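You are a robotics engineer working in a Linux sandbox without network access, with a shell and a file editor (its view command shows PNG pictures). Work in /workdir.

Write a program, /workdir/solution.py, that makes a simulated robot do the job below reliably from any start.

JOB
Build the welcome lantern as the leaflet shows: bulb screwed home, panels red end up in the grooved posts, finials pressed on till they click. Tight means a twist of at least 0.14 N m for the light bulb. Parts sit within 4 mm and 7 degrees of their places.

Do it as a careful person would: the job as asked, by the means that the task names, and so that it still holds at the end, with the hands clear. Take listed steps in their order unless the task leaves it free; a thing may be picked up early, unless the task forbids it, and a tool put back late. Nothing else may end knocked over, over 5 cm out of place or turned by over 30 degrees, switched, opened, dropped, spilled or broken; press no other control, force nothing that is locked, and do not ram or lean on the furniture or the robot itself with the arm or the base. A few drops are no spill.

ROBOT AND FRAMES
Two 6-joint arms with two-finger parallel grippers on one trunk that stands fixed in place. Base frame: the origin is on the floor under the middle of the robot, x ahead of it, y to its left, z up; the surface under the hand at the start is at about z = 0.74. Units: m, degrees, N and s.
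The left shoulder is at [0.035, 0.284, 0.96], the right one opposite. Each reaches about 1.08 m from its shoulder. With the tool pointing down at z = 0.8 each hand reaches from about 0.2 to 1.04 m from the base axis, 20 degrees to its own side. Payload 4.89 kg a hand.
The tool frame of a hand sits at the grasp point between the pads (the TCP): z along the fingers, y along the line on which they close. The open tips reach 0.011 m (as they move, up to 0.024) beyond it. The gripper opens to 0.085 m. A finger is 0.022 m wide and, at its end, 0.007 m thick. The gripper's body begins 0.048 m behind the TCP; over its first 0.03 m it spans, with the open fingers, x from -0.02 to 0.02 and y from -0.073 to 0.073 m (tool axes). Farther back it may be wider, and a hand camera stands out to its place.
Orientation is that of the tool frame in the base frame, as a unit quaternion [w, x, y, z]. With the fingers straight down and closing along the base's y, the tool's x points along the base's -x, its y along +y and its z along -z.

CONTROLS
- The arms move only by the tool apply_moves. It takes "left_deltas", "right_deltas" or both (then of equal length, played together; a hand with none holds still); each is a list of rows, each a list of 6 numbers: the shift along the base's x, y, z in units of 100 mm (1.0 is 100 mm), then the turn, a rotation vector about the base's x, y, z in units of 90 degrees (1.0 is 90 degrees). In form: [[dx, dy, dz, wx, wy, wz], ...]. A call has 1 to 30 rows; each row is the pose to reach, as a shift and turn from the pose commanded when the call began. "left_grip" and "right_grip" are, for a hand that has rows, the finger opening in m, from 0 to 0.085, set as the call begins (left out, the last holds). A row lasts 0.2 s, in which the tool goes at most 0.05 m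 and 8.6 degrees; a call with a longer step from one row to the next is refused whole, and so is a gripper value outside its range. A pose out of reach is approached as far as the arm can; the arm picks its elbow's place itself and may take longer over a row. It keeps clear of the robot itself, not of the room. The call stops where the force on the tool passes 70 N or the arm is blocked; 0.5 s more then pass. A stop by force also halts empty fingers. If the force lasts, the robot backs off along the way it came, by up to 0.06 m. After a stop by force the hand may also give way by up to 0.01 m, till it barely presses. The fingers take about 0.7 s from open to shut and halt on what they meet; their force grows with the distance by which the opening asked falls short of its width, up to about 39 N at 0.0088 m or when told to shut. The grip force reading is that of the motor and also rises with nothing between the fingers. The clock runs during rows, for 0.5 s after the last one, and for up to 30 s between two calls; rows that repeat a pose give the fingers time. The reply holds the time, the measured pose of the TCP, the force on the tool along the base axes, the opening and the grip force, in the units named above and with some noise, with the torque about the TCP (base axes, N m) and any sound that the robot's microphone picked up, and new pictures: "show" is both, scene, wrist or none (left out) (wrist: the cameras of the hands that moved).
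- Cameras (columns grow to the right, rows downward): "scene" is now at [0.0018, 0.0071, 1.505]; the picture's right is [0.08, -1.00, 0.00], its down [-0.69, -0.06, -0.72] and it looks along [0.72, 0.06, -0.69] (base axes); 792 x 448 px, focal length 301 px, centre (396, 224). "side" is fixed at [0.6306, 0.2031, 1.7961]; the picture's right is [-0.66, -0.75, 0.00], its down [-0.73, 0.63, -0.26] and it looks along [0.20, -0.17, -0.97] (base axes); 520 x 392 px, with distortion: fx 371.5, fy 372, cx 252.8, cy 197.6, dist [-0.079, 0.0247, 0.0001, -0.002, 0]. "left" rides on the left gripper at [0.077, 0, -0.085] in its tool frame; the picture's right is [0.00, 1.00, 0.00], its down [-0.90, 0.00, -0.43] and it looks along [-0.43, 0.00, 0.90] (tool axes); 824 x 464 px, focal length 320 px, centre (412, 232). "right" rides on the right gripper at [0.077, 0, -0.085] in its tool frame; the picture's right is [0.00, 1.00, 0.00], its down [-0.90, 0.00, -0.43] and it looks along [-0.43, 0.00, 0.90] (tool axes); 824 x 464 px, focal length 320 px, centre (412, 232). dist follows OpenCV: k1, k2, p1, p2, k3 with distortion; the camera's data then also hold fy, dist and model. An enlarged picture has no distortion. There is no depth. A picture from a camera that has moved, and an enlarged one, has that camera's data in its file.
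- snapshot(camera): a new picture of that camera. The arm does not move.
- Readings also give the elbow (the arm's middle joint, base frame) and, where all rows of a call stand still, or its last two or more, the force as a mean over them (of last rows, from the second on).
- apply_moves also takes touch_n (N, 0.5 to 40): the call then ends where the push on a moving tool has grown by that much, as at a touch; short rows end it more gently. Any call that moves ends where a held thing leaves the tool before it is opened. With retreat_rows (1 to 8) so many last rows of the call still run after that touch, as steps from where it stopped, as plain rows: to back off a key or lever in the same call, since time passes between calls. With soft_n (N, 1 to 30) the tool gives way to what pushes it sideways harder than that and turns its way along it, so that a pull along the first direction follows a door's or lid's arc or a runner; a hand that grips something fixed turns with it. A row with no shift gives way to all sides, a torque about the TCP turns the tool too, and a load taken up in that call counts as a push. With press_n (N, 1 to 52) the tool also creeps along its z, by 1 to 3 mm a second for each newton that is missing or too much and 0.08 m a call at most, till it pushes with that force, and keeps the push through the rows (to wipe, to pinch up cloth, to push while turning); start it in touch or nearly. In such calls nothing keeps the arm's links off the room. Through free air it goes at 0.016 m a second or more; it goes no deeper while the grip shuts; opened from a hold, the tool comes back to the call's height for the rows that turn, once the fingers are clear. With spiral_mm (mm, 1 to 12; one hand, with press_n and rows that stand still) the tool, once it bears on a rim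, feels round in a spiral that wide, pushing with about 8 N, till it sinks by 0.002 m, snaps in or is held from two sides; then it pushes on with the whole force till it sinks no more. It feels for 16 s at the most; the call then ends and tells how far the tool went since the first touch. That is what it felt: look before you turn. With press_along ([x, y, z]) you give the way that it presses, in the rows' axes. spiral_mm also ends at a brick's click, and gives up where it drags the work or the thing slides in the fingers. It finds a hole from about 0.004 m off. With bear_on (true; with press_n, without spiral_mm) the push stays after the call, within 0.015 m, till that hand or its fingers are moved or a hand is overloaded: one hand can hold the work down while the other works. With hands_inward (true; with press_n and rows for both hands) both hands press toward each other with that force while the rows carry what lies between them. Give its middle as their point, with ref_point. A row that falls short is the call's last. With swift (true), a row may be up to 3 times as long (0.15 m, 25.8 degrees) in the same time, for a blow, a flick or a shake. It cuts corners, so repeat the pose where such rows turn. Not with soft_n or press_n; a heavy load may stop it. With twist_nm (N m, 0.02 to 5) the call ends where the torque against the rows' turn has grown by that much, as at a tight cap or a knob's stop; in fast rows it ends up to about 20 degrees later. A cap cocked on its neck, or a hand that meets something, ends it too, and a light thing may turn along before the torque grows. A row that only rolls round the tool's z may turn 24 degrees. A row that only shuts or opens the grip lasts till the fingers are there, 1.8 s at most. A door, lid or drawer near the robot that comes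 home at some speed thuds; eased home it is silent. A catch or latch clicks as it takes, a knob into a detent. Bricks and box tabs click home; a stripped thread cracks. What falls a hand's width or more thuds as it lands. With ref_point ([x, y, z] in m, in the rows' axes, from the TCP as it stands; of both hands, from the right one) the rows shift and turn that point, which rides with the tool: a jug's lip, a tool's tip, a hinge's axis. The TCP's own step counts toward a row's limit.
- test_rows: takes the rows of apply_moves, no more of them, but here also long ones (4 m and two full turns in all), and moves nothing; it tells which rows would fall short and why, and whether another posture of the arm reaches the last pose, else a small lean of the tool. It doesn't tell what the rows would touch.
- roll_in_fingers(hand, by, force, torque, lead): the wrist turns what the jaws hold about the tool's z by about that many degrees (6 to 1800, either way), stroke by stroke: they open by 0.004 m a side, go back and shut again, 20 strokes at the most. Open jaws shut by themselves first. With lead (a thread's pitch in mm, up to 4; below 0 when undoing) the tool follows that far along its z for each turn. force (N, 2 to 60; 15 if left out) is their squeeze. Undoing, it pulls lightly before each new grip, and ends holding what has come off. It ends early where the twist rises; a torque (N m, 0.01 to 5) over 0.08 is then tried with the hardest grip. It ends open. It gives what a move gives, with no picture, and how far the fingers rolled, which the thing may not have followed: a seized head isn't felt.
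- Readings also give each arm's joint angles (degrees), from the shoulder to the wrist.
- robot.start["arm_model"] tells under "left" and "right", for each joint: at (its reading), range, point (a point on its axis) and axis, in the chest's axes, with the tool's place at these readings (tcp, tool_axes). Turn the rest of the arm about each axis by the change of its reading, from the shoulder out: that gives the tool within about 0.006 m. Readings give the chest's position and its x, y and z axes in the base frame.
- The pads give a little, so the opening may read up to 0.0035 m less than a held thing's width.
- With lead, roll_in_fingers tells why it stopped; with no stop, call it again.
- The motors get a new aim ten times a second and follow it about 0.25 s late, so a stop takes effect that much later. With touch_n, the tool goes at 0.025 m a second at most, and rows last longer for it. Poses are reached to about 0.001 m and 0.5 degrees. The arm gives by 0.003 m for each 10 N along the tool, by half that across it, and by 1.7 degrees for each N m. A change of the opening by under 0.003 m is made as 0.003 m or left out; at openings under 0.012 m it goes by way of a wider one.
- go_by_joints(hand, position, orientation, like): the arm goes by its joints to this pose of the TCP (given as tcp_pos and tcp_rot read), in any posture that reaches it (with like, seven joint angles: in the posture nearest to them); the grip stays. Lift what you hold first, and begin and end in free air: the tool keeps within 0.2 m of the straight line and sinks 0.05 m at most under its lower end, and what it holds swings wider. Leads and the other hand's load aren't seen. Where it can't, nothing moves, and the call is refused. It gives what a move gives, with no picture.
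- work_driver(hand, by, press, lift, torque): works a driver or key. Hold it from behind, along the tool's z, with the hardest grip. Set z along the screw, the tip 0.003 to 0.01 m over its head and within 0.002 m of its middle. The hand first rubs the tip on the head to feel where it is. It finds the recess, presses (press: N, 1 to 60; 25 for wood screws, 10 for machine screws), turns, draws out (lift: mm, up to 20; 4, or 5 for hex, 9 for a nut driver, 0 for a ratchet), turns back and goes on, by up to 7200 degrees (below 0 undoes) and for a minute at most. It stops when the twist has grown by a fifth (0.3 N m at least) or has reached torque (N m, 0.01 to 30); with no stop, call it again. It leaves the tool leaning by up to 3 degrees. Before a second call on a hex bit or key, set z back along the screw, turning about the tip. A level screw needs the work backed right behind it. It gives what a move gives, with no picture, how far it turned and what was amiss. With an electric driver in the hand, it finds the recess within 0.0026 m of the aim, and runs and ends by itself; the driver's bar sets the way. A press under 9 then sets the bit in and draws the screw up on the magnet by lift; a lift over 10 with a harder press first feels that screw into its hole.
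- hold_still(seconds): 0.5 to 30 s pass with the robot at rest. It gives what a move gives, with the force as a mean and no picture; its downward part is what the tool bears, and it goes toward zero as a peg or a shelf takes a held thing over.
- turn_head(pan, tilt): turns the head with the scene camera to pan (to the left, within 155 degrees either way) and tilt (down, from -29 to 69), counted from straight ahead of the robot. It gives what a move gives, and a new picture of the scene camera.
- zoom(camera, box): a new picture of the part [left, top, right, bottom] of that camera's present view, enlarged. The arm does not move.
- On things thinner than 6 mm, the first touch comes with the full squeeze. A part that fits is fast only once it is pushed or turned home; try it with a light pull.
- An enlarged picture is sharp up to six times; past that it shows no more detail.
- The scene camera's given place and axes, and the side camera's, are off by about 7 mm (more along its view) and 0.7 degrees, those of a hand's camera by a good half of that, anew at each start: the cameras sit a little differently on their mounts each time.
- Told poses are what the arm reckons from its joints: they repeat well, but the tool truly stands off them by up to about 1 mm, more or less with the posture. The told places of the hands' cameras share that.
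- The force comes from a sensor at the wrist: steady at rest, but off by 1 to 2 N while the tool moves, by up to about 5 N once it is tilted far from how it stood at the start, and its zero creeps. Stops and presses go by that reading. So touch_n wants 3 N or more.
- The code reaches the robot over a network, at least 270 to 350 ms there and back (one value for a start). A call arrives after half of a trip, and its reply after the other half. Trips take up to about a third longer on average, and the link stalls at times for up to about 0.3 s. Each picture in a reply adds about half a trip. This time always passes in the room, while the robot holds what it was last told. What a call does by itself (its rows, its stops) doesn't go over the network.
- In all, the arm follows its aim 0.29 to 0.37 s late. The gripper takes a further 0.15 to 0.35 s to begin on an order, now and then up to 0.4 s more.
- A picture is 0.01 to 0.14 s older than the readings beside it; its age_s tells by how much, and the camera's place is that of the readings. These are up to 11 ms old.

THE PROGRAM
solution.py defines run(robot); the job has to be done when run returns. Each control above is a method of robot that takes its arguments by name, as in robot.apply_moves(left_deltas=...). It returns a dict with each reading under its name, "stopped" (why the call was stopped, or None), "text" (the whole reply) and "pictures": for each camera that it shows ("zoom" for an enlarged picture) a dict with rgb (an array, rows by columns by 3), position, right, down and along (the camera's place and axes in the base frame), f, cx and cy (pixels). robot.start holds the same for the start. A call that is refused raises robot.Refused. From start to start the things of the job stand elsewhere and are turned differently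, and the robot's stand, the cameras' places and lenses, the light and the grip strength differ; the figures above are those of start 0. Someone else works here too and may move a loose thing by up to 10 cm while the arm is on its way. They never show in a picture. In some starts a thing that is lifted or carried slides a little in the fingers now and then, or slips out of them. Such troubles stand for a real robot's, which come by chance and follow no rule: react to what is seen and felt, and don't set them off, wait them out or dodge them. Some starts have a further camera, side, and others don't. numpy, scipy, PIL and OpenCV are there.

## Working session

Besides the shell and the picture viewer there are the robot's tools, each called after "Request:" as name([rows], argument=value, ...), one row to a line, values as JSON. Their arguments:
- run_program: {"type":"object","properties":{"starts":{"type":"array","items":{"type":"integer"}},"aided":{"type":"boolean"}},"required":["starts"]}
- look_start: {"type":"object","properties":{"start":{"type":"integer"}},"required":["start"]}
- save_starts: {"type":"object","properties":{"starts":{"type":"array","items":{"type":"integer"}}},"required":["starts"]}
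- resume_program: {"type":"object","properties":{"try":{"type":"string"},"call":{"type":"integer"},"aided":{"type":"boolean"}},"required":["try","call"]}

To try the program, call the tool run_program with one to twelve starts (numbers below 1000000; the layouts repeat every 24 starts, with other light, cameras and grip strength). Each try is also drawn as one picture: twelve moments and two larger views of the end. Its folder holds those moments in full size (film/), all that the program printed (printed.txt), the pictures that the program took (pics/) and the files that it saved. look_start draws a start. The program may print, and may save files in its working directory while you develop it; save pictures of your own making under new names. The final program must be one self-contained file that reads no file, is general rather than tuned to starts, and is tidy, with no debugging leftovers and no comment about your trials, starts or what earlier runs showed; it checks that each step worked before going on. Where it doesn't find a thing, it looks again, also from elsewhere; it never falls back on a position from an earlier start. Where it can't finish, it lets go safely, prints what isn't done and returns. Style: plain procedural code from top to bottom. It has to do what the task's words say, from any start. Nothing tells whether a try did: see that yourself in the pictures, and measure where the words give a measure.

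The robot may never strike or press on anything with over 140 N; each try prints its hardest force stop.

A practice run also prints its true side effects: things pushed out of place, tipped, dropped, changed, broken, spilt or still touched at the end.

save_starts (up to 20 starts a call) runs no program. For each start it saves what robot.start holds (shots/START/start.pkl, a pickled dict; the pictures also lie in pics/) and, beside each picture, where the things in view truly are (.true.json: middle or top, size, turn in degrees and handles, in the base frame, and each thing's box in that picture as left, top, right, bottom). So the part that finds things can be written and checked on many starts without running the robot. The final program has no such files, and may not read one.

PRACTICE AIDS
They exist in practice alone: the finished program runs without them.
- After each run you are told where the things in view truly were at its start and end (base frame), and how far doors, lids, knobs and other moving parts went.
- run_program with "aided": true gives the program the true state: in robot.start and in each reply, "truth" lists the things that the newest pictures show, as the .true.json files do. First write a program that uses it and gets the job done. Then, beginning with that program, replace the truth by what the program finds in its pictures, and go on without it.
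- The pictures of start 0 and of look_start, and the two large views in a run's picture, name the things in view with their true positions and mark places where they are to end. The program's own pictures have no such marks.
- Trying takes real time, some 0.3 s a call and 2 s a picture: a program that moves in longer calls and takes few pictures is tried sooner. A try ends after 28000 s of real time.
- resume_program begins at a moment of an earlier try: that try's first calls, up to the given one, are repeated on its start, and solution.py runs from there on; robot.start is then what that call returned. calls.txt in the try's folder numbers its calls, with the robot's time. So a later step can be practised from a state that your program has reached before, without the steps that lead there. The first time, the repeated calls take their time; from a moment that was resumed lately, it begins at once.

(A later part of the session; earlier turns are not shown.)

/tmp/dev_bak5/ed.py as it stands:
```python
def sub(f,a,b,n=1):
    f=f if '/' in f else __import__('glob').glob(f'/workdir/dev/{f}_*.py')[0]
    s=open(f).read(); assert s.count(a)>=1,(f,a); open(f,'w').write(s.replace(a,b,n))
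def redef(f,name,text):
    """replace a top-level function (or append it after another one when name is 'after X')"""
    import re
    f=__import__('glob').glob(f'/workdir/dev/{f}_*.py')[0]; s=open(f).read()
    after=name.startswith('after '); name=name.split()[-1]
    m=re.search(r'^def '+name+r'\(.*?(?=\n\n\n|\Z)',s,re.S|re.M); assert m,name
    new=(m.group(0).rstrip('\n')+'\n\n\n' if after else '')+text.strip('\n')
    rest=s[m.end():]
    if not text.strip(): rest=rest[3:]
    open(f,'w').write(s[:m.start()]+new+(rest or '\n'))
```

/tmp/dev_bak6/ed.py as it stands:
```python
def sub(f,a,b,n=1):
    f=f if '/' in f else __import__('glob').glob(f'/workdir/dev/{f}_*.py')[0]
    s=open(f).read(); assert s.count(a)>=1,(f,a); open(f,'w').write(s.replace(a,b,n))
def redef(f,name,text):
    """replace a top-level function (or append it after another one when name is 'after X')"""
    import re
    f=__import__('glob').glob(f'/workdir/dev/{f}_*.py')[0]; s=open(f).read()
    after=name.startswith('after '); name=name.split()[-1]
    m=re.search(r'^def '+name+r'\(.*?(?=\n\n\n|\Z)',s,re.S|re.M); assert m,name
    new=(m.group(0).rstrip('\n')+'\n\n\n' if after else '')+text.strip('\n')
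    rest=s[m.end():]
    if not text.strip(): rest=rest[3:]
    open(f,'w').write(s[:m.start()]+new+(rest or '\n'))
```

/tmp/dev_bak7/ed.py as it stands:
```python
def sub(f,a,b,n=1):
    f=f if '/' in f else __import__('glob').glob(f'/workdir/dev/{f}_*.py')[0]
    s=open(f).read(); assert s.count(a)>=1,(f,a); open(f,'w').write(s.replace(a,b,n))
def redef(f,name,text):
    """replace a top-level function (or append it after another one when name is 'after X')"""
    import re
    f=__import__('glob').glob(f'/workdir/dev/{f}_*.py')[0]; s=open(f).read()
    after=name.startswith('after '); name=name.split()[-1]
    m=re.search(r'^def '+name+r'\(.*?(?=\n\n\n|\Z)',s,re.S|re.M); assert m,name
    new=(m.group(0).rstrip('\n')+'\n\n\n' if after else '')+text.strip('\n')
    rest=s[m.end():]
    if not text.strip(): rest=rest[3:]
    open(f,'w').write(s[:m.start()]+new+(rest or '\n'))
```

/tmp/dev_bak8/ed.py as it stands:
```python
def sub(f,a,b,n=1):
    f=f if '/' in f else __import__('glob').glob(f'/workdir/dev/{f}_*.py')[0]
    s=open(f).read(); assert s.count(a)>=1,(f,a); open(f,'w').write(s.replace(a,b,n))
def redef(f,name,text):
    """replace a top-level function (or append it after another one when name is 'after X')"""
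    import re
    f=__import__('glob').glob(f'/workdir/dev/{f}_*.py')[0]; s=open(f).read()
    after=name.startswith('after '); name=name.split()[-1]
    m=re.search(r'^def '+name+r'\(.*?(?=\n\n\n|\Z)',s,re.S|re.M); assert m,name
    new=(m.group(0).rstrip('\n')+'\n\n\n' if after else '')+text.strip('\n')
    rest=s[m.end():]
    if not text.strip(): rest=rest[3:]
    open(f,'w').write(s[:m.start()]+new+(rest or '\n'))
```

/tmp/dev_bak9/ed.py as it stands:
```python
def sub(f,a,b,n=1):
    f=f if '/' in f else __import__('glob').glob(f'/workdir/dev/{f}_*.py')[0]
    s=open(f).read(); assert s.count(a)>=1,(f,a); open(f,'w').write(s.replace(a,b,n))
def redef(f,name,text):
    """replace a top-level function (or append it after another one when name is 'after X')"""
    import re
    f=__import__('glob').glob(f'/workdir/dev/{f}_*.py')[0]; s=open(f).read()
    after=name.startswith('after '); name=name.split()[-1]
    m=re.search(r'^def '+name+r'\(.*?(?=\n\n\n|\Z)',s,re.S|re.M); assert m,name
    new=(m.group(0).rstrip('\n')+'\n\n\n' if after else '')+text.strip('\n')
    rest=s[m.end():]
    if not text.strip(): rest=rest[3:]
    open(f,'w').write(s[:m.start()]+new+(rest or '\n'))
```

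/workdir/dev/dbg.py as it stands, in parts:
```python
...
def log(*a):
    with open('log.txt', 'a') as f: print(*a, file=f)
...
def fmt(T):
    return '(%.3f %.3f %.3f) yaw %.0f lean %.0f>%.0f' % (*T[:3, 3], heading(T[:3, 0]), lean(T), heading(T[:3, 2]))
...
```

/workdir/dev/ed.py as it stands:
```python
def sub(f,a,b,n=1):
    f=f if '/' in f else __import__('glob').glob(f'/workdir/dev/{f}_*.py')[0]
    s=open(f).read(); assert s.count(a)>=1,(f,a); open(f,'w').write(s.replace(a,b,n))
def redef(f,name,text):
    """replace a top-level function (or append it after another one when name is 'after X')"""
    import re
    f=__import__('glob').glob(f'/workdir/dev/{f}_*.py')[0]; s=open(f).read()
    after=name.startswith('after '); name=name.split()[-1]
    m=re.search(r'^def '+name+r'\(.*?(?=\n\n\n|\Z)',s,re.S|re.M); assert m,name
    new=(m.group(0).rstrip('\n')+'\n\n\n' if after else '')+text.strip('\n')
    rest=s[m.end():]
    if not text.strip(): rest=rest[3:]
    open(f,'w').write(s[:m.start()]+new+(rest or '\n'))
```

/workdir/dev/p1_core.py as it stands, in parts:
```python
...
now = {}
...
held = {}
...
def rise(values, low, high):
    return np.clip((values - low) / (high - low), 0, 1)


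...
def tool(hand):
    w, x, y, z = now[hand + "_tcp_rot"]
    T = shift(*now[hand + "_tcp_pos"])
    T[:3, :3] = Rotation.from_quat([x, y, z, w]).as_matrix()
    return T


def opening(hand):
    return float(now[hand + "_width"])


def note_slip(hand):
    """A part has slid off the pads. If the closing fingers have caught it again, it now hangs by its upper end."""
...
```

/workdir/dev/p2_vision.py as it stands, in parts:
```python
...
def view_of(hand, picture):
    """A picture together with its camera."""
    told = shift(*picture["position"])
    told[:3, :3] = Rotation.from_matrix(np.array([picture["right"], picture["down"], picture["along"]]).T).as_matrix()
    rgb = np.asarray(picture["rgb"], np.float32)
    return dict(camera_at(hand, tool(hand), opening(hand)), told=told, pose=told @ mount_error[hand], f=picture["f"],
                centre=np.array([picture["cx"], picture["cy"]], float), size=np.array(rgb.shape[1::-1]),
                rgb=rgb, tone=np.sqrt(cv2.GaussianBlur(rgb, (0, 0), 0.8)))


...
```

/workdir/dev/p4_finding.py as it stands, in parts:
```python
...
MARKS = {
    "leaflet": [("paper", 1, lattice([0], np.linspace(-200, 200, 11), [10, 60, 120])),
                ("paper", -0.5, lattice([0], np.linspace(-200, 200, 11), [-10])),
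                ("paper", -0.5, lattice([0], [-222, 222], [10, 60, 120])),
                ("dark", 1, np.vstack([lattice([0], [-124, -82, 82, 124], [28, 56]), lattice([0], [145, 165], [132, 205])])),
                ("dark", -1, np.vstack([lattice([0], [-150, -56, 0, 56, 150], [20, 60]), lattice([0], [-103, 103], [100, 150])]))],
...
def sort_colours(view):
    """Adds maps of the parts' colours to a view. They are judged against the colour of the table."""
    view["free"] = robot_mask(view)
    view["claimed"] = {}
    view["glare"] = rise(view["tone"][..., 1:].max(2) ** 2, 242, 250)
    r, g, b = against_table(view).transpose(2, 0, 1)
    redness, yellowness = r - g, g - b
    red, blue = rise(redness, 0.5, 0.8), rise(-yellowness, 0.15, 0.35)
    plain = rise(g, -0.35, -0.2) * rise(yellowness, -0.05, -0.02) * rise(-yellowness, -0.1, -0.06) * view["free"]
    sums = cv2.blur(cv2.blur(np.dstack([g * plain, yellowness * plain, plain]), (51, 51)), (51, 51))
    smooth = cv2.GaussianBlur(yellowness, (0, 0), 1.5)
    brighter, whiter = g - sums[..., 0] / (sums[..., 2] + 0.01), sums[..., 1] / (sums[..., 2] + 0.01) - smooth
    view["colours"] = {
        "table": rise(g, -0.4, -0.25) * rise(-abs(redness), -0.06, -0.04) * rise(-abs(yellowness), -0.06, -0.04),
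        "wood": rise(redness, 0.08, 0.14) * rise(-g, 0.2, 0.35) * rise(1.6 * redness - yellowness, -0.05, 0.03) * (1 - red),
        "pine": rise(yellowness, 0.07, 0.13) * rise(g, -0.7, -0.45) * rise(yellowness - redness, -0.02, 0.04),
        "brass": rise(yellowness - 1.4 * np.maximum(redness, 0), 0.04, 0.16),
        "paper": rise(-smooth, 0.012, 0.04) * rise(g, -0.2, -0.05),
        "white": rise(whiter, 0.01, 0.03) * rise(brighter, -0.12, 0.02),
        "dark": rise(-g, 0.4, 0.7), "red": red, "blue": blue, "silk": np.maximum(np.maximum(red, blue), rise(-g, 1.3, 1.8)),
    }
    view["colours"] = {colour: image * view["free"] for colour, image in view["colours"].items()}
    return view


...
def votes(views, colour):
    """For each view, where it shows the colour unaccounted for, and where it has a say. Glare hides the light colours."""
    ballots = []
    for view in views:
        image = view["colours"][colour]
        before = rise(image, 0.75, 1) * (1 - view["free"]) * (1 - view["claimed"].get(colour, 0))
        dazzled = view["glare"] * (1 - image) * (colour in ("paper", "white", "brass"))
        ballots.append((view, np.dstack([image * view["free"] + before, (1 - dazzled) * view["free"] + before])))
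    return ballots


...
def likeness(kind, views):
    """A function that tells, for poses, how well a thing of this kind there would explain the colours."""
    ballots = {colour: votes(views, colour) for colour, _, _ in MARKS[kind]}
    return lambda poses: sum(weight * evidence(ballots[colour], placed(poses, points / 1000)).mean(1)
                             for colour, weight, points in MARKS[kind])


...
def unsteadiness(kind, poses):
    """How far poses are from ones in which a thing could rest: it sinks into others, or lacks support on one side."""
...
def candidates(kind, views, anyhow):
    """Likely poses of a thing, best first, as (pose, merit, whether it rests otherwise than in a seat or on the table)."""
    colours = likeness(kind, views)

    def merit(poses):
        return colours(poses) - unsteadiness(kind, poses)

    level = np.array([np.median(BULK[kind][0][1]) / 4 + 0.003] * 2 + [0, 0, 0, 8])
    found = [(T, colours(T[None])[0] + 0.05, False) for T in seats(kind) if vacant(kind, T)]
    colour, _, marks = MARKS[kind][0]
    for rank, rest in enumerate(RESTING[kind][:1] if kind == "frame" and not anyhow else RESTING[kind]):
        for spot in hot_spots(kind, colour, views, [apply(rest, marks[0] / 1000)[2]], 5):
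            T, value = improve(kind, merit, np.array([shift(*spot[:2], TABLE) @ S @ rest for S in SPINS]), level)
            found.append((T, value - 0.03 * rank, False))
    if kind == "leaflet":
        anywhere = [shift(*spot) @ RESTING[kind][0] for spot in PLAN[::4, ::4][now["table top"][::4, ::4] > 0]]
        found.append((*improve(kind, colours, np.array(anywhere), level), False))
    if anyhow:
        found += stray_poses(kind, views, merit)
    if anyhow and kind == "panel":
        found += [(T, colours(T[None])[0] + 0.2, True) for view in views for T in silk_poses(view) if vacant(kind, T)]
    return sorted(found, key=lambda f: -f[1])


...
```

```bash
cd /workdir && grep -n -B8 -A14 "TROUBLE ring" runs/055_start1025/log.txt | cut -c1-190; sed -n '/^def call/,/^# ----/p' dev/p1_core.py; sed -n '/^def note_slip/,/^def park/p' dev/p1_core.py
```

```text
76- 16 t 291 base again left (0.711 0.000 0.770) yaw 7 lean 0>0 share 0.95 err [1 0 0] yaw 97 tilt 0
77-===== ring 290.9
78- 17 t 302 examine ring right (0.701 -0.300 0.740) yaw -124 lean 0>0 share 0.73 err [1 0 0] yaw -124 tilt 0
79- 18 t 307 examine ring right (0.700 -0.299 0.741) yaw -119 lean 0>157 share 0.87 err [0 1 1] yaw -124 tilt 0
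80- 19 t 312 examine ring right (0.700 -0.300 0.741) yaw -124 lean 0>152 share 0.94 err [0 0 1] yaw -124 tilt 0
81-   grip ring right (0.700 -0.300 0.764) yaw -15 lean 0>165 [0.0011 0.    ]
82-   closed on ring 0.0445 33.7 [-0.4 -0.3  0.1] off [-0.0001  0.0007 -0.0005]
83-      > apply_moves 335.3 stopped in row 19 (right hand): the held thing left the tool; the commanded pose is now the measured one []
84:TROUBLE ring the left hand did not arrive: stopped in row 19 (right hand): the held thing left the tool; the commanded pose is now the measured one
85-SLIP ring at (0.700 -0.301 0.756) yaw -124 lean 1>139 after 19.4 s
86-STATE 120 352.2
87-===== search 352.2
88-  still there? base (0.710 -0.001 0.770) yaw 7 lean 0>0 0.76
89-  still there? frame (0.690 0.281 0.762) yaw -111 lean 0>0 0.79
90-  still there? panel rack (0.921 -0.229 0.740) yaw 176 lean 0>0 0.76
91-  still there? post rack (0.883 0.276 0.740) yaw 5 lean 0>0 0.83
92-    cand ring (0.711 0.000 0.770) yaw 23 lean 0>0 merit 0.77 share 0.72 0 err [ 1 -1  0] yaw -87 tilt 0
93-    cand ring (0.711 0.000 0.771) yaw 20 lean 3>173 merit 0.72 share 0.73 0 err [ 1 -1  1] yaw -87 tilt 0
94-  found ring (0.711 0.000 0.770) yaw 23 lean 0>0 score 1.49 err [ 1 -1  0] yaw -87 tilt 0
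95-  found finial 1 (0.925 -0.073 0.748) yaw 49 lean 84>49 merit 0.86 err [1 0 1] yaw 33 tilt 84
96-  found finial 2 (0.794 -0.209 0.748) yaw -155 lean 84>-155 merit 0.85 err [0 0 1] yaw 13 tilt 84
97-  found finial 3 (0.820 -0.310 0.748) yaw -153 lean 84>-153 merit 0.83 err [-4 -1  1] yaw -154 tilt 84
98-  found finial 4 (0.769 -0.365 0.748) yaw -166 lean 84>-166 merit 0.81 err [-1 -1  1] yaw 73 tilt 81
def call(control, **arguments):
    """Uses one of the robot's controls and keeps its readings."""
    try:
        reply = getattr(now["robot"], control)(**arguments)
    except now["robot"].Refused as refusal:
        raise Trouble(f"{control} was refused: {refusal}") from refusal
    now.update(reply)
    now["clicked"] = now.get("clicked") or any(word in reply["text"] for word in ("heard: snap", "heard: click"))
    if 'heard' in reply['text'] or reply['stopped'] and 'as much as was asked' not in reply['stopped']: log('      >', control, now['t'], reply['stopped'], [l for l in reply['text'].split('\n') if 'heard' in l]) #D
    if 'out of reach' in reply['text']: log(fmt(tool('left') @ DOWN), fmt(tool('right') @ DOWN), '      >', [l[:200] for l in reply['text'].split('\n') if 'out of reach' in l]) #D
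    return reply


def tool(hand):
    w, x, y, z = now[hand + "_tcp_rot"]
    T = shift(*now[hand + "_tcp_pos"])
    T[:3, :3] = Rotation.from_quat([x, y, z, w]).as_matrix()
    return T


def opening(hand):
    return float(now[hand + "_width"])


def note_slip(hand):
    """A part has slid off the pads. If the closing fingers have caught it again, it now hangs by its upper end."""
    name, grip = held.pop(hand)
    call("hold_still", seconds=1.0)
    if opening(hand) < 0.002:
        raise Trouble(f"the {kind_of(name)} slipped out of the fingers")
    T, tips = tool(hand) @ grip, tool(hand) @ shift(z=fingertip(opening(hand)))
    slid = max(extent(name, T)[:, 2].max() - tips[2, 3] - 0.012, 0)
    held[hand], now["held width"] = (name, inv(tool(hand)) @ shift(z=-slid) @ T), opening(hand)
    raise Trouble(f"the {kind_of(name)} slid down to the fingertips")


def play(hand, poses, grip=None, **options):
    """Runs through these poses, one a row. Returns why the robot stopped early, or None."""
    for first in range(0, len(poses), 30):
        start = tool(hand)
        steps = [difference(start, T) for T in poses[first:first + 30]]
        arguments = {hand + "_deltas": [[float(v) for v in np.r_[d * 10, w / 90]] for d, w in steps]}
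        if grip is not None and first == 0:
            arguments[hand + "_grip"] = float(grip)
        stopped = call("apply_moves", **arguments, **options)["stopped"]
        if hand in held and ("left the tool" in (stopped or "") or opening(hand) < now["held width"] / 2):
            log('SLIP', held[hand][0], 'at', fmt(tool(hand) @ held[hand][1]), 'after', round(now['t'] - now['t grip'], 1), 's') #D
            note_slip(hand)
        if "would meet the other arm" in now["text"]:
            raise InTheWay("the arms are in each other's way")
        if stopped:
            return stopped
    return None


def between(A, B, step):
    """Poses from A to B, at most step and 6 degrees apart."""
    d, w = difference(A, B)
    n = int(max(np.linalg.norm(d) / step, np.linalg.norm(w) / 6)) + 1
    return [at(A[:3, 3] + d * k / n, turn(w, k / n) @ A) for k in range(1, n + 1)]


def straight(hand, goal, step=0.02, rest=1, grip=None, **options):
    """A straight move with rows of at most that length, then some rows of rest."""
    return play(hand, between(tool(hand), goal, step) + [goal] * rest, grip, **options)


def settle(hand, goal):
    """Takes up what the arm still lacks of a pose in free air."""
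    for _ in range(3):
        distance, angle = apart(tool(hand), goal)
        if distance < 0.0003 and angle < 0.15:
            return
        straight(hand, goal)


def set_grip(hand, width):
    play(hand, [tool(hand)] * 4, width)


def hazard(points):
    """How bad it would be to lose a load at these points: high up, near the table's edge or over the lantern's opening."""
    inward = abs(apply(inv(things["base"]), points)[..., :2]).max(-1) if "base" in things else 1
    return 10 * (points[..., 2] - TABLE) + 30 * rise(-inland(points), -0.14, 0) ** 2 + 6 * rise(-inward, -0.065, -0.045)


def through(*corners):
    """Postures in small steps from one of these to the next."""
    return np.vstack([np.linspace(p, q, int(np.max(abs(q - p) * [70, 100, 100, 25, 25, 15])) + 2)
                      for p, q in zip(corners, corners[1:])])


def ways_out(hand, q, width, load):
    """Short ways from a posture into the open: straight on, or after a step aside, raised, and then to some side."""
    def via(q, up, pan=0.0, back=0.0):
        height = min(q[2] + up, 0.6)
        return np.r_[q[0] + pan, min(max(q[1] - back, 0.25), np.sqrt(ARM_SPAN ** 2 - height ** 2)), height, q[3:]]

    near = np.array([via(q, 0.01, pan, back) for pan in (0, -0.04, 0.04) for back in (0, -0.03, 0.03)])
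    aside = near[clearance(hand, near, width, load=load, grazing=True).argmax()]
    sides = [(0, 0), (0, 0.12)] if load is None else list(itertools.product((0, -0.12, 0.12), (0, -0.08, 0.08)))
    return [through(q, p, via(p, up), via(p, up, *side))
            for p in (q, aside) for up in (0, 0.02, 0.05, 0.09, 0.15, 0.23, 0.32) for side in sides]


def route(hand, goal, width):
    """Postures along a short free way to the goal; with a load, along the one with the least hazard."""
    first, last = posture(hand, tool(hand))[0], posture(hand, goal)[0]
    load = bulk_balls(*held[hand]) if hand in held else None
    ends = clearance(hand, np.array([first, last]), width, load=load)
    centre = np.zeros((1, 3)) if load is None else load[:, :3].mean(0, keepdims=True)

    def cost(path):
        weights = 1 if load is None else 1 + hazard(path[..., 1:, :])
        return (np.linalg.norm(np.diff(path, axis=-2), axis=-1) * weights).sum(-1)

    def shortfall(Q):
        path = arm_links(hand, Q)[0][:, :3, 3]
        wanted = np.minimum(ends[0] + 0.3 * np.linalg.norm(path - tool(hand)[:3, 3], axis=1),
                            ends[1] + 0.3 * np.linalg.norm(path - goal[:3, 3], axis=1))
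        room = clearance(hand, Q, width, load=load)
        if wrist_bend(Q).max() > 271 or room.min() < min(0.008, ends.min() - 0.001):
            return np.inf
        return max((np.minimum(wanted - 0.003, 0.03) - room).max(), 0)

    legs = [ways_out(hand, q, width, load) for q in (first, last)]
    leaving, arriving = [[placed(arm_links(hand, Q)[0], centre)[:, 0] for Q in ways] for ways in legs]
    crossings = np.linspace(np.array([path[-1] for path in leaving])[:, None], [path[-1] for path in arriving], 9, axis=2)
    costs = cost(crossings) + np.add.outer([1.2 * cost(path) for path in leaving], [1.2 * cost(path) for path in arriving])
    if load is not None:
        lower_half = min(np.ptp(apply(T, load[:, :3])[:, 2]) for T in (tool(hand), goal)) / 2
        costs += 2 * (distance_to_things(crossings[:, :, 1:-1] - lower_half * Z) < 0.03).any(2)
    leg_shortfall = functools.cache(lambda end, k: shortfall(legs[end][k]))
    best, offered, checks = (np.inf, None), 0, 0
    for i, j in zip(*np.unravel_index(np.argsort(costs, axis=None, kind="stable"), costs.shape)):
        offered += leg_shortfall(0, i) < best[0] and leg_shortfall(1, j) < best[0]
        # The longer the search lasts, the more of the ways on offer are passed over.
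        if offered > checks + checks ** 2 // 60:
            crossing, checks = through(legs[0][i][-1], legs[1][j][-1]), checks + 1
            worst = max(shortfall(crossing[::2]), leg_shortfall(0, i), leg_shortfall(1, j))
            if worst < best[0]:
                best = (worst, np.vstack([legs[0][i], crossing, legs[1][j][::-1]]))
        if best[0] == 0:
            break
    if best[1] is None:
        raise Trouble("no free way for the " + hand + " hand")
    return best[1]


def travel(hand, goal, grip=None):
    """Takes the hand through free air to a pose; more slowly with a load that is heavy, or would roll far if it fell."""
    step = 0.02 if hand in held and kind_of(held[hand][0]) in ("base", "bulb", "finial") else 0.036
    if not within_reach(posture(hand, goal), ARM_SPAN + 0.005)[0]:
        raise Trouble("a pose is out of reach")
    poses = np.concatenate([[tool(hand)], arm_links(hand, route(hand, goal, max(opening(hand), grip or 0)))[0]])
    pieces = [difference(A, B) for A, B in zip(poses, poses[1:])]
    clock = np.cumsum([0] + [max(np.linalg.norm(d) / step, np.linalg.norm(w) / 7.5, 1e-6) for d, w in pieces])
    ease = [0.3, 0.9] if clock[-1] > 2 else []
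    times = np.linspace(sum(ease[1:]), clock[-1] - sum(ease[1:]), int(clock[-1] - 2 * sum(ease[1:])) + 2)[1:]
    rows = []
    for t in ease + list(times) + [clock[-1] - e for e in ease[:1]]:
        k = min(np.searchsorted(clock, t, side="right"), len(pieces)) - 1
        part = (t - clock[k]) / (clock[k + 1] - clock[k])
        rows.append(at(poses[k][:3, 3] + pieces[k][0] * part, turn(pieces[k][1], part) @ poses[k]))
    stopped = play(hand, rows + [goal] * 2, grip)
    distance, angle = apart(tool(hand), goal)
    if stopped:
        raise Trouble(f"the {hand} hand did not arrive: {stopped}")
    if distance > 0.008 or angle > 3:
        if distance < 0.06 and apart(goal, parked(hand))[0] > 0.1:
            barred.append(posture(hand, goal)[0])
        raise Trouble(f"the {hand} hand fell short of its goal")


def park(hand):
    if apart(tool(hand), parked(hand))[0] > 0.02:
        travel(hand, parked(hand))
def note_slip(hand):
    """A part has slid off the pads. If the closing fingers have caught it again, it now hangs by its upper end."""
    name, grip = held.pop(hand)
    call("hold_still", seconds=1.0)
    if opening(hand) < 0.002:
        raise Trouble(f"the {kind_of(name)} slipped out of the fingers")
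    T, tips = tool(hand) @ grip, tool(hand) @ shift(z=fingertip(opening(hand)))
    slid = max(extent(name, T)[:, 2].max() - tips[2, 3] - 0.012, 0)
    held[hand], now["held width"] = (name, inv(tool(hand)) @ shift(z=-slid) @ T), opening(hand)
    raise Trouble(f"the {kind_of(name)} slid down to the fingertips")


def play(hand, poses, grip=None, **options):
    """Runs through these poses, one a row. Returns why the robot stopped early, or None."""
    for first in range(0, len(poses), 30):
        start = tool(hand)
        steps = [difference(start, T) for T in poses[first:first + 30]]
        arguments = {hand + "_deltas": [[float(v) for v in np.r_[d * 10, w / 90]] for d, w in steps]}
        if grip is not None and first == 0:
            arguments[hand + "_grip"] = float(grip)
        stopped = call("apply_moves", **arguments, **options)["stopped"]
        if hand in held and ("left the tool" in (stopped or "") or opening(hand) < now["held width"] / 2):
            log('SLIP', held[hand][0], 'at', fmt(tool(hand) @ held[hand][1]), 'after', round(now['t'] - now['t grip'], 1), 's') #D
            note_slip(hand)
        if "would meet the other arm" in now["text"]:
            raise InTheWay("the arms are in each other's way")
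        if stopped:
            return stopped
    return None


def between(A, B, step):
    """Poses from A to B, at most step and 6 degrees apart."""
    d, w = difference(A, B)
    n = int(max(np.linalg.norm(d) / step, np.linalg.norm(w) / 6)) + 1
    return [at(A[:3, 3] + d * k / n, turn(w, k / n) @ A) for k in range(1, n + 1)]


def straight(hand, goal, step=0.02, rest=1, grip=None, **options):
    """A straight move with rows of at most that length, then some rows of rest."""
    return play(hand, between(tool(hand), goal, step) + [goal] * rest, grip, **options)


def settle(hand, goal):
    """Takes up what the arm still lacks of a pose in free air."""
    for _ in range(3):
        distance, angle = apart(tool(hand), goal)
        if distance < 0.0003 and angle < 0.15:
            return
        straight(hand, goal)


def set_grip(hand, width):
    play(hand, [tool(hand)] * 4, width)


def hazard(points):
    """How bad it would be to lose a load at these points: high up, near the table's edge or over the lantern's opening."""
    inward = abs(apply(inv(things["base"]), points)[..., :2]).max(-1) if "base" in things else 1
    return 10 * (points[..., 2] - TABLE) + 30 * rise(-inland(points), -0.14, 0) ** 2 + 6 * rise(-inward, -0.065, -0.045)


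def through(*corners):
    """Postures in small steps from one of these to the next."""
    return np.vstack([np.linspace(p, q, int(np.max(abs(q - p) * [70, 100, 100, 25, 25, 15])) + 2)
                      for p, q in zip(corners, corners[1:])])


def ways_out(hand, q, width, load):
    """Short ways from a posture into the open: straight on, or after a step aside, raised, and then to some side."""
    def via(q, up, pan=0.0, back=0.0):
        height = min(q[2] + up, 0.6)
        return np.r_[q[0] + pan, min(max(q[1] - back, 0.25), np.sqrt(ARM_SPAN ** 2 - height ** 2)), height, q[3:]]

    near = np.array([via(q, 0.01, pan, back) for pan in (0, -0.04, 0.04) for back in (0, -0.03, 0.03)])
    aside = near[clearance(hand, near, width, load=load, grazing=True).argmax()]
    sides = [(0, 0), (0, 0.12)] if load is None else list(itertools.product((0, -0.12, 0.12), (0, -0.08, 0.08)))
    return [through(q, p, via(p, up), via(p, up, *side))
            for p in (q, aside) for up in (0, 0.02, 0.05, 0.09, 0.15, 0.23, 0.32) for side in sides]


def route(hand, goal, width):
    """Postures along a short free way to the goal; with a load, along the one with the least hazard."""
    first, last = posture(hand, tool(hand))[0], posture(hand, goal)[0]
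    load = bulk_balls(*held[hand]) if hand in held else None
    ends = clearance(hand, np.array([first, last]), width, load=load)
    centre = np.zeros((1, 3)) if load is None else load[:, :3].mean(0, keepdims=True)

    def cost(path):
        weights = 1 if load is None else 1 + hazard(path[..., 1:, :])
        return (np.linalg.norm(np.diff(path, axis=-2), axis=-1) * weights).sum(-1)

    def shortfall(Q):
        path = arm_links(hand, Q)[0][:, :3, 3]
        wanted = np.minimum(ends[0] + 0.3 * np.linalg.norm(path - tool(hand)[:3, 3], axis=1),
                            ends[1] + 0.3 * np.linalg.norm(path - goal[:3, 3], axis=1))
        room = clearance(hand, Q, width, load=load)
        if wrist_bend(Q).max() > 271 or room.min() < min(0.008, ends.min() - 0.001):
            return np.inf
        return max((np.minimum(wanted - 0.003, 0.03) - room).max(), 0)

    legs = [ways_out(hand, q, width, load) for q in (first, last)]
    leaving, arriving = [[placed(arm_links(hand, Q)[0], centre)[:, 0] for Q in ways] for ways in legs]
    crossings = np.linspace(np.array([path[-1] for path in leaving])[:, None], [path[-1] for path in arriving], 9, axis=2)
    costs = cost(crossings) + np.add.outer([1.2 * cost(path) for path in leaving], [1.2 * cost(path) for path in arriving])
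    if load is not None:
        lower_half = min(np.ptp(apply(T, load[:, :3])[:, 2]) for T in (tool(hand), goal)) / 2
        costs += 2 * (distance_to_things(crossings[:, :, 1:-1] - lower_half * Z) < 0.03).any(2)
    leg_shortfall = functools.cache(lambda end, k: shortfall(legs[end][k]))
    best, offered, checks = (np.inf, None), 0, 0
    for i, j in zip(*np.unravel_index(np.argsort(costs, axis=None, kind="stable"), costs.shape)):
        offered += leg_shortfall(0, i) < best[0] and leg_shortfall(1, j) < best[0]
        # The longer the search lasts, the more of the ways on offer are passed over.
        if offered > checks + checks ** 2 // 60:
            crossing, checks = through(legs[0][i][-1], legs[1][j][-1]), checks + 1
            worst = max(shortfall(crossing[::2]), leg_shortfall(0, i), leg_shortfall(1, j))
            if worst < best[0]:
                best = (worst, np.vstack([legs[0][i], crossing, legs[1][j][::-1]]))
        if best[0] == 0:
            break
    if best[1] is None:
        raise Trouble("no free way for the " + hand + " hand")
    return best[1]


def travel(hand, goal, grip=None):
    """Takes the hand through free air to a pose; more slowly with a load that is heavy, or would roll far if it fell."""
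    step = 0.02 if hand in held and kind_of(held[hand][0]) in ("base", "bulb", "finial") else 0.036
    if not within_reach(posture(hand, goal), ARM_SPAN + 0.005)[0]:
        raise Trouble("a pose is out of reach")
    poses = np.concatenate([[tool(hand)], arm_links(hand, route(hand, goal, max(opening(hand), grip or 0)))[0]])
    pieces = [difference(A, B) for A, B in zip(poses, poses[1:])]
    clock = np.cumsum([0] + [max(np.linalg.norm(d) / step, np.linalg.norm(w) / 7.5, 1e-6) for d, w in pieces])
    ease = [0.3, 0.9] if clock[-1] > 2 else []
    times = np.linspace(sum(ease[1:]), clock[-1] - sum(ease[1:]), int(clock[-1] - 2 * sum(ease[1:])) + 2)[1:]
    rows = []
    for t in ease + list(times) + [clock[-1] - e for e in ease[:1]]:
        k = min(np.searchsorted(clock, t, side="right"), len(pieces)) - 1
        part = (t - clock[k]) / (clock[k + 1] - clock[k])
        rows.append(at(poses[k][:3, 3] + pieces[k][0] * part, turn(pieces[k][1], part) @ poses[k]))
    stopped = play(hand, rows + [goal] * 2, grip)
    distance, angle = apart(tool(hand), goal)
    if stopped:
        raise Trouble(f"the {hand} hand did not arrive: {stopped}")
    if distance > 0.008 or angle > 3:
        if distance < 0.06 and apart(goal, parked(hand))[0] > 0.1:
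            barred.append(posture(hand, goal)[0])
        raise Trouble(f"the {hand} hand fell short of its goal")


def park(hand):
```

```bash
cd /workdir && grep -n '"rgb"\]\|\[.rgb.\]' dev/p*.py | cut -c1-120; python3 - <<'E'
exec(open('/workdir/dev/ed.py').read())
sub('p2','''    rgb = np.asarray(picture["rgb"], np.float32)''','''    rgb = np.asarray(picture["rgb"], np.uint8)''')
sub('p2','''tone=np.sqrt(cv2.GaussianBlur(rgb, (0, 0), 0.8)))''','''tone=np.sqrt(cv2.GaussianBlur(rgb.astype(np.float32), (0, 0), 0.8)))''')
sub('p4','''{colour: image * view["free"] for colour, image in view["colours"].items()}''','''{colour: (image * view["free"]).astype(np.float16) for colour, image in view["colours"].items()}''')
sub('p4','''        image = view["colours"][colour]
''','''        image = view["colours"][colour].astype(np.float32)
''')
sub('p4','''    view["glare"] = rise(view["tone"][..., 1:].max(2) ** 2, 242, 250)''','''    view["glare"] = rise(view["tone"][..., 1:].max(2) ** 2, 242, 250).astype(np.float16)''')
sub('p4','''    ballots = {colour: votes(views, colour) for colour, _, _ in MARKS[kind]}''','''    ballots = {colour: votes(views, colour) for colour in {mark[0] for mark in MARKS[kind]}}''')
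sub('p4','''        return colours(poses) - unsteadiness(kind, poses)''','''        return colours(poses) - np.concatenate([unsteadiness(kind, poses[k:k + 90]) for k in range(0, len(poses), 90)])''')
sub('p4','''PLAN[::4, ::4][now["table top"][::4, ::4] > 0]''','''PLAN[::4, ::6][now["table top"][::4, ::6] > 0]''')
sub('p1','''        if hand in held and ("left the tool" in (stopped or "") or opening(hand) < now["held width"] / 2):
            log('SLIP', held[hand][0], 'at', fmt(tool(hand) @ held[hand][1]), 'after', round(now['t'] - now['t grip'], 1), 's') #D
            note_slip(hand)
''','''        for holder in list(held):
            if "left the tool" in (stopped or "") or opening(holder) < now["held width"] / 2:
                log('SLIP', held[holder][0], 'at', fmt(tool(holder) @ held[holder][1]), 'after', round(now['t'] - now['t grip'], 1), 's') #D
                note_slip(holder)
''')
E
python3 /tmp/mem.py | cut -c1-50; grep -n "held\[hand\] =\|held\[hand\], \|held width" dev/p*.py | cut -c1-170
```

```text
dev/p2_vision.py:109:    rgb = np.asarray(picture["rgb"], np.float32)
dev/p4_finding.py:59:    mask = np.ones(view["rgb"].shape[:2], np.float32)
imports 96/97 MB ['48376']
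views 132/142 MB ['81896']
sorted 231/230 MB ['178872'] {'table': 'float16', 
leaflet 241/284 MB ['189336']
base 232/284 MB ['179144']
frame 232/284 MB ['179144']
panel rack 232/284 MB ['179144']
post rack 232/284 MB ['179144']
ring 241/284 MB ['188108']
finial 1 241/284 MB ['188108']
finial 2 241/284 MB ['188108']
finial 3 241/284 MB ['188108']
finial 4 241/284 MB ['188108']
bulb 241/284 MB ['188108']
sorted 251/284 MB ['198364'] {'table': 'float16', 
frame 233/284 MB ['180572']
panel 1 254/284 MB ['199860']
post 1 235/286 MB ['180572']
dev/p1_core.py:327:    held[hand], now["held width"] = (name, inv(tool(hand)) @ shift(z=-slid) @ T), opening(hand)
dev/p1_core.py:341:            if "left the tool" in (stopped or "") or opening(holder) < now["held width"] / 2:
dev/p3_looking.py:290:        held[hand] = (name, inv(tool(hand)) @ poses[name])
dev/p5_handling.py:158:    now.update({"taken from": T, "held width": WIDTH[kind]})
dev/p5_handling.py:159:    held[hand] = (name, shift(*(inv(tool(hand)) @ grip)[:3, 3] * [1, 0, 1]) @ inv(grip) @ T)
```

```bash
cd /workdir && cat dev/p6_fallen.py
```

```text
# ---------------------------------------------------------------- parts that no grip reaches

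def on_fingertips(yaw, tilt, width):
    """The tool pose in which the fingertips, at this opening, stand on the origin."""
    return shift(z=0.011 * abs(np.sin(np.radians(tilt)))) @ pointing(yaw, tilt) @ shift(z=-fingertip(width))


def strokes(name):
    """Ways to push a part toward the open, as (cost, first and last place of the fingertips)."""
    T = things[name]
    skin, centre = extent(name, T), middle(name, T) * [1, 1, 0]
    shadow = skin * [1, 1, 0] + (TABLE + 0.003) * Z
    tips = np.vstack([circle(0.009, z, n=8) for z in (0, 0.02, 0.04)])
    # The light spacer goes along with what lies on it, so such a part is pushed only a little.
    on_spacer = distance_to(extent("spacer", things["spacer"]), name, T).min() < 0.003
    backs, lengths = np.arange(0, 0.11, 0.002), np.arange(0.02, 0.045 if on_spacer else 0.19, 0.01)
    sunk = min(distance_to_things(skin, [name]).min(), 0) - 0.002
    for direction, aside in itertools.product(circle(1, 0), (0, -0.006, 0.006)):
        moves = lengths[:, None, None] * direction
        ends = centre + moves[:, 0]
        free = np.logical_and.accumulate(distance_to_things(skin + moves, [name]).min(1) > sunk)
        reach = np.min([np.linalg.norm((ends - shoulder(hand))[:, :2], axis=1) for hand in SIDE], 0)
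        room = distance_to_things(shadow + moves, [name]).min(1)
        costs = (10 * abs(lengths - 0.04) + 4 * rise(-room, -0.05, 0) + 2 * (room < 0.003)
                 + 30 * np.maximum(reach - 0.8, 0) + 20 * rise(-inland(ends), -0.09, -0.02)
                 + 200 * abs(aside) + 0.3 * tries["shove " + name] * chance.random())
        for height in np.arange(TABLE + 0.0015, skin[:, 2].max() - 0.0015, 0.002):
            trail = centre + aside * np.cross(Z, direction) + height * Z - backs[:, None] * direction
            met = distance_to(trail[:, None] + np.arange(0.0015, 0.02, 0.002)[:, None] * Z, name, T).min(1) < 0.0003
            if not met.any():
                continue
            way = trail[met][-1] + np.r_[-0.02, -0.01, 0, lengths - 0.008][:, None] * direction
            clear = np.logical_and.accumulate(distance_to_things(way[:, None] + tips, [name]).min(1) > 0.001)[3:]
            if (free & clear).any():
                k = np.where(free & clear, costs, np.inf).argmin()
                yield costs[k], way[0], way[k + 3]
            if (clear >= free).all():
                break


def shove(name):
    """Pushes a part with the shut fingertips off what it leans on, out of a corner, or nearer."""
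    turns = np.array([on_fingertips(yaw, tilt, 0) for yaw in range(0, 360, 15) for tilt in range(-60, 61, 15)])
    best = (np.inf, None)
    for (cost, first, last), hand in itertools.product(sorted(strokes(name), key=lambda stroke: stroke[0]), SIDE):
        poses = shift(*first) @ turns
        costs = cost + awkwardness(hand, poses, 0, []) / 4 + strain(hand, poses @ STANDOFF) / 20
        for point in np.linspace(first, last, 7)[1:]:
            left = costs < best[0]
            costs[left] += awkwardness(hand, shift(*point) @ turns[left], 0, [name]) / 24
        if costs.min() < best[0]:
            best = (costs.min(), (hand, poses[costs.argmin()], last - first))
    if best[1] is None:
        raise Trouble(f"the {kind_of(name)} is out of reach")
    hand, G, motion = best[1]
    tries["shove " + name] += 1
    park(OTHER[hand])
    travel(hand, G @ STANDOFF, 0)
    set_grip(hand, 0)
    del things[name]
    if straight(hand, G, 0.004, touch_n=4):
        G = shift(z=0.001) @ tool(hand)
    settle(hand, G)
    straight(hand, shift(*motion) @ G, 0.005, touch_n=7)
    log('   shove', name, hand, fmt(G @ DOWN), motion.round(3), 'went', (tool(hand) - G)[:3, 3].round(3), now['stopped'], force(hand)) #D
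    straight(hand, shift(*-0.004 * unit(motion)) @ tool(hand) @ STANDOFF, 0.008, touch_n=10)


# A panel is too wide for the fingers, so one that lies flat is dragged till its red end juts over the table's edge.
# Its state is a turn, a distance from that edge and a place along it, counted in steps.
TURNS, DEPTHS, ALONG = np.arange(-180, 180, 15), np.arange(0.026, 0.56, 0.01), np.arange(-0.62, 0.625, 0.01)
# It follows the fingertips round only while it also moves on.
MOVES = [(a, i * (1 + abs(a)), j * (1 + abs(a))) for a in (-1, 0, 1) for i in (-1, 0, 1) for j in (-1, 0, 1) if i or j]
DRAG_GAP = 0.079


def flat_pose(angle, depth, along):
    return now["table"] @ shift(depth, along) @ turn(Z, angle) @ RESTING["panel"][0]


def flat_state(T):
    local = inv(now["table"]) @ T
    across = np.cross(local[:3, 0], Z) * np.sign(local[2, 1])
    return heading(across), *middle("panel", local)[:2]


def lies_flat(T):
    return abs(T[2, 1]) > 0.997 and middle("panel", T)[2] < TABLE + 0.006


def drag_costs(name):
    """For each state of the panel, how much it is to be shunned. Small parts count little: they can be laid aside."""
    fine = lattice(np.arange(-0.064, 0.65, 0.005), np.arange(-0.71, 0.712, 0.005), [0.003]).reshape(143, -1, 3)
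    points, inner = apply(now["table"], fine), np.s_[18:17 + 2 * len(DEPTHS):2, 18:17 + 2 * len(ALONG):2]
    any_room, room = [distance_to_things(points, [name] + others).astype(np.float32) for others in ([], small_loose_parts())]
    far = 8 * rise(np.min([np.linalg.norm((points - shoulder(hand))[..., :2], axis=2) for hand in SIDE], 0), 0.9, 1.02)
    costs = []
    for angle in TURNS:
        footprint = np.zeros((35, 35), np.uint8)
        corners = 17 + apply(turn(Z, angle), oblong(0.064, 0.049, 0))[:, 1::-1] / 0.005
        cv2.fillConvexPoly(footprint, corners.round().astype(np.int32), 1)
        gap, any_gap = cv2.erode(room, footprint), cv2.erode(any_room, footprint)
        overlap = cv2.filter2D(rise(-room, -0.005, 0), -1, footprint / footprint.sum())
        cost = (1 + far + 2 * rise(-any_gap, -0.012, 0) + 2 * rise(-gap, -0.02, 0) + 60 * rise(-gap, -0.004, 0)
                + 1500 * overlap)
        costs.append(cost[inner] + 20 * (DEPTHS[:, None] < 0.07) * (abs(wrap(angle - 180)) > 15))
    return np.array(costs)


def way_to_edge(name):
    """The states through which the panel is best dragged to a place where a hand can take it."""
    costs = drag_costs(name)
    offered = np.array([flat_pose(180, DEPTHS[0], y) for y in ALONG])
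    grips = [offered @ shift(z=-0.012) @ S @ pointing(0, tilt) @ shift(z=-0.016)
             for S in QUARTERS[::2] for tilt in (0, -22, 22)]
    values = np.full(np.add(costs.shape, (0, 4, 4)), np.inf)
    inner = values[:, 2:-2, 2:-2]
    taking = np.min([awkwardness(hand, G, gap_for(name), [name], 98) + strain(hand, G @ STANDOFF, 98)
                     for hand in SIDE for G in grips], 0)
    inner[0, 0] = costs[0, 0] + 5 * np.maximum.reduce([np.roll(taking, k) for k in (-1, 0, 1)])
    for _, (a, i, j) in itertools.product(range(30), MOVES):
        onward = np.roll(values, -a, 0)[:, 2 + i:2 + i + len(DEPTHS), 2 + j:2 + j + len(ALONG)]
        np.minimum(inner, onward + costs * np.hypot(i, j), out=inner)
    angle, depth, along = flat_state(things[name])
    way = [(abs(wrap(TURNS - angle)).argmin(), abs(DEPTHS - depth).argmin(), abs(ALONG - along).argmin())]
    while way[-1][:2] != (0, 0):
        a, i, j = way[-1]
        way.append(min((((a + da) % len(TURNS), i + di, j + dj) for da, di, dj in MOVES),
                       key=lambda s: values[s[0], s[1] + 2, s[2] + 2] + costs[way[-1]] * np.hypot(s[1] - i, s[2] - j)))
        if len(way) > 100 or not np.isfinite(values[way[-1][0], way[-1][1] + 2, way[-1][2] + 2]):
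            raise Trouble("there is no way to drag the panel")
    return [(TURNS[a], DEPTHS[i], ALONG[j]) for a, i, j in way]


def choose_press(name, motions):
    """The hand and pose in which the open fingertips best take the panel through these motions; and how many of them."""
    T = things[name]
    face = T @ shift(z=-0.064) @ turn(X, -90 * np.sign(T[2, 1])) @ shift(z=0.002)
    tips, best = oblong(0.011, DRAG_GAP / 2 + 0.007, 0), (np.inf, None)
    feet = [shift(x, y) @ S for x in (0, -0.015, 0.015, -0.035, 0.035)
            for y in (0, -0.015, 0.015, -0.03, 0.03, -0.048, 0.048) for S in SPINS[::2]]
    feet = [F for F in feet if (abs(apply(F, tips)[:, :2]) < (0.047, 0.06)).all()]
    choices = [(face @ F, face @ F @ on_fingertips(0, tilt, DRAG_GAP), (tilt / 25) ** 2 + 400 * (F[:2, 3] ** 2).sum())
               for F in feet for tilt in range(-45, 46, 15)]
    feet, poses, extra = map(np.array, zip(*choices))
    for hand in SIDE:
        costs = extra + strain(hand, shift(z=0.04) @ poses)
        for count, M in enumerate([UPRIGHT] + motions):
            costs[inland(placed(M @ feet, tips)).min(1) < 0.008] = np.inf
            left = np.isfinite(costs)
            costs[left] += awkwardness(hand, M @ poses[left], DRAG_GAP, [name]) / 4
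            if count and costs.min() - 3 * count < best[0]:
                best = (costs.min() - 3 * count, (hand, poses[costs.argmin()], count))
    if best[1] is None:
        raise Trouble("the fallen panel is out of reach")
    return best[1]


def drag_stroke(name, way):
    """Presses the fingertips lightly on the panel, and drags it over the first steps of the way."""
    T = things[name]
    motions = [flat_pose(*step) @ inv(T) for step in way[1:6] or way]
    hand, G, count = choose_press(name, motions)
    park(OTHER[hand])
    travel(hand, shift(z=0.025) @ G, DRAG_GAP)
    straight(hand, shift(z=-0.005) @ G, 0.003, touch_n=3)
    pressing = {"press_n": 5, "press_along": [0, 0, -1]}
    play(hand, [tool(hand)] * 3, **pressing)
    corners = [M @ tool(hand) for M in [UPRIGHT] + motions[:count]]
    play(hand, [P for A, B in zip(corners, corners[1:]) for P in between(A, B, 0.005)] + corners[-1:], **pressing)
    log('   stroke', hand, np.round(flat_state(T), 3).tolist(), count, 'of', len(way) - 1, np.round(flat_state(motions[count - 1] @ T), 3).tolist(), force(hand)) #D
    things[name] = flat_pose(*flat_state(tool(hand) @ inv(corners[0]) @ T))
    straight(hand, shift(z=0.05) @ tool(hand), touch_n=8)
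    return hand


def drag_to_edge(name):
    """Drags a flat panel to the table's edge, looking after each stroke."""
    things[name] = flat_pose(*flat_state(things[name]))
    for _ in range(14):
        way = way_to_edge(name)
        swept = np.vstack([extent(name, flat_pose(*step)) for step in way[2:] or way])
        for other in small_loose_parts():
            if distance_to(swept, other, things[other]).min() < 0.002 and tries["clear " + other] < 2:
                tries["clear " + other] += 1
                return lay_aside(other, swept)
        hand = drag_stroke(name, way)
        T = things[name]
        view = take_picture(hand, extent(name, T), 0.03)
        guesses = [turn_about(T, a, middle(name, T)) for a in sorted(range(-45, 46, 3), key=abs)]
        things[name], share = best_fit(name, guesses, [view], UPRIGHT, (0.005, 0.005, 0, 0, 0, 5), (X, Y), 0.025)
        note('dragged', hand, view, [(name, things[name])], share) #D
        if share < 0.5:
            del things[name]
            raise Trouble("the panel did not follow the fingers")
        angle, depth, _ = flat_state(things[name])
        if abs(wrap(angle - 180)) < 9 and depth < DEPTHS[0] + 0.006:
            return


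def rescue_panel(name):
    """Brings a fallen panel a step nearer to where its red end can be taken."""
    goals = [(flat_pose(angle, depth, y) @ S, abs(wrap(angle - 180)) / 90)
             for y in np.arange(-0.55, 0.56, 0.05) for S in QUARTERS[::2]
             for angle, depth in ((180, 0.026), (90, 0.014), (-90, 0.014), (0, 0.026))]
    goals = [(P, cost) for P, cost in goals if distance_to_things(extent(name, P), [name]).min() > 0.02]
    if lies_flat(things[name]):
        drag_to_edge(name)
    elif choose(name, goals, 0.015) and (hand := take(name, lambda: goals, 0.015)):
        set_down(hand, goals)
    else:
        shove(name)
```

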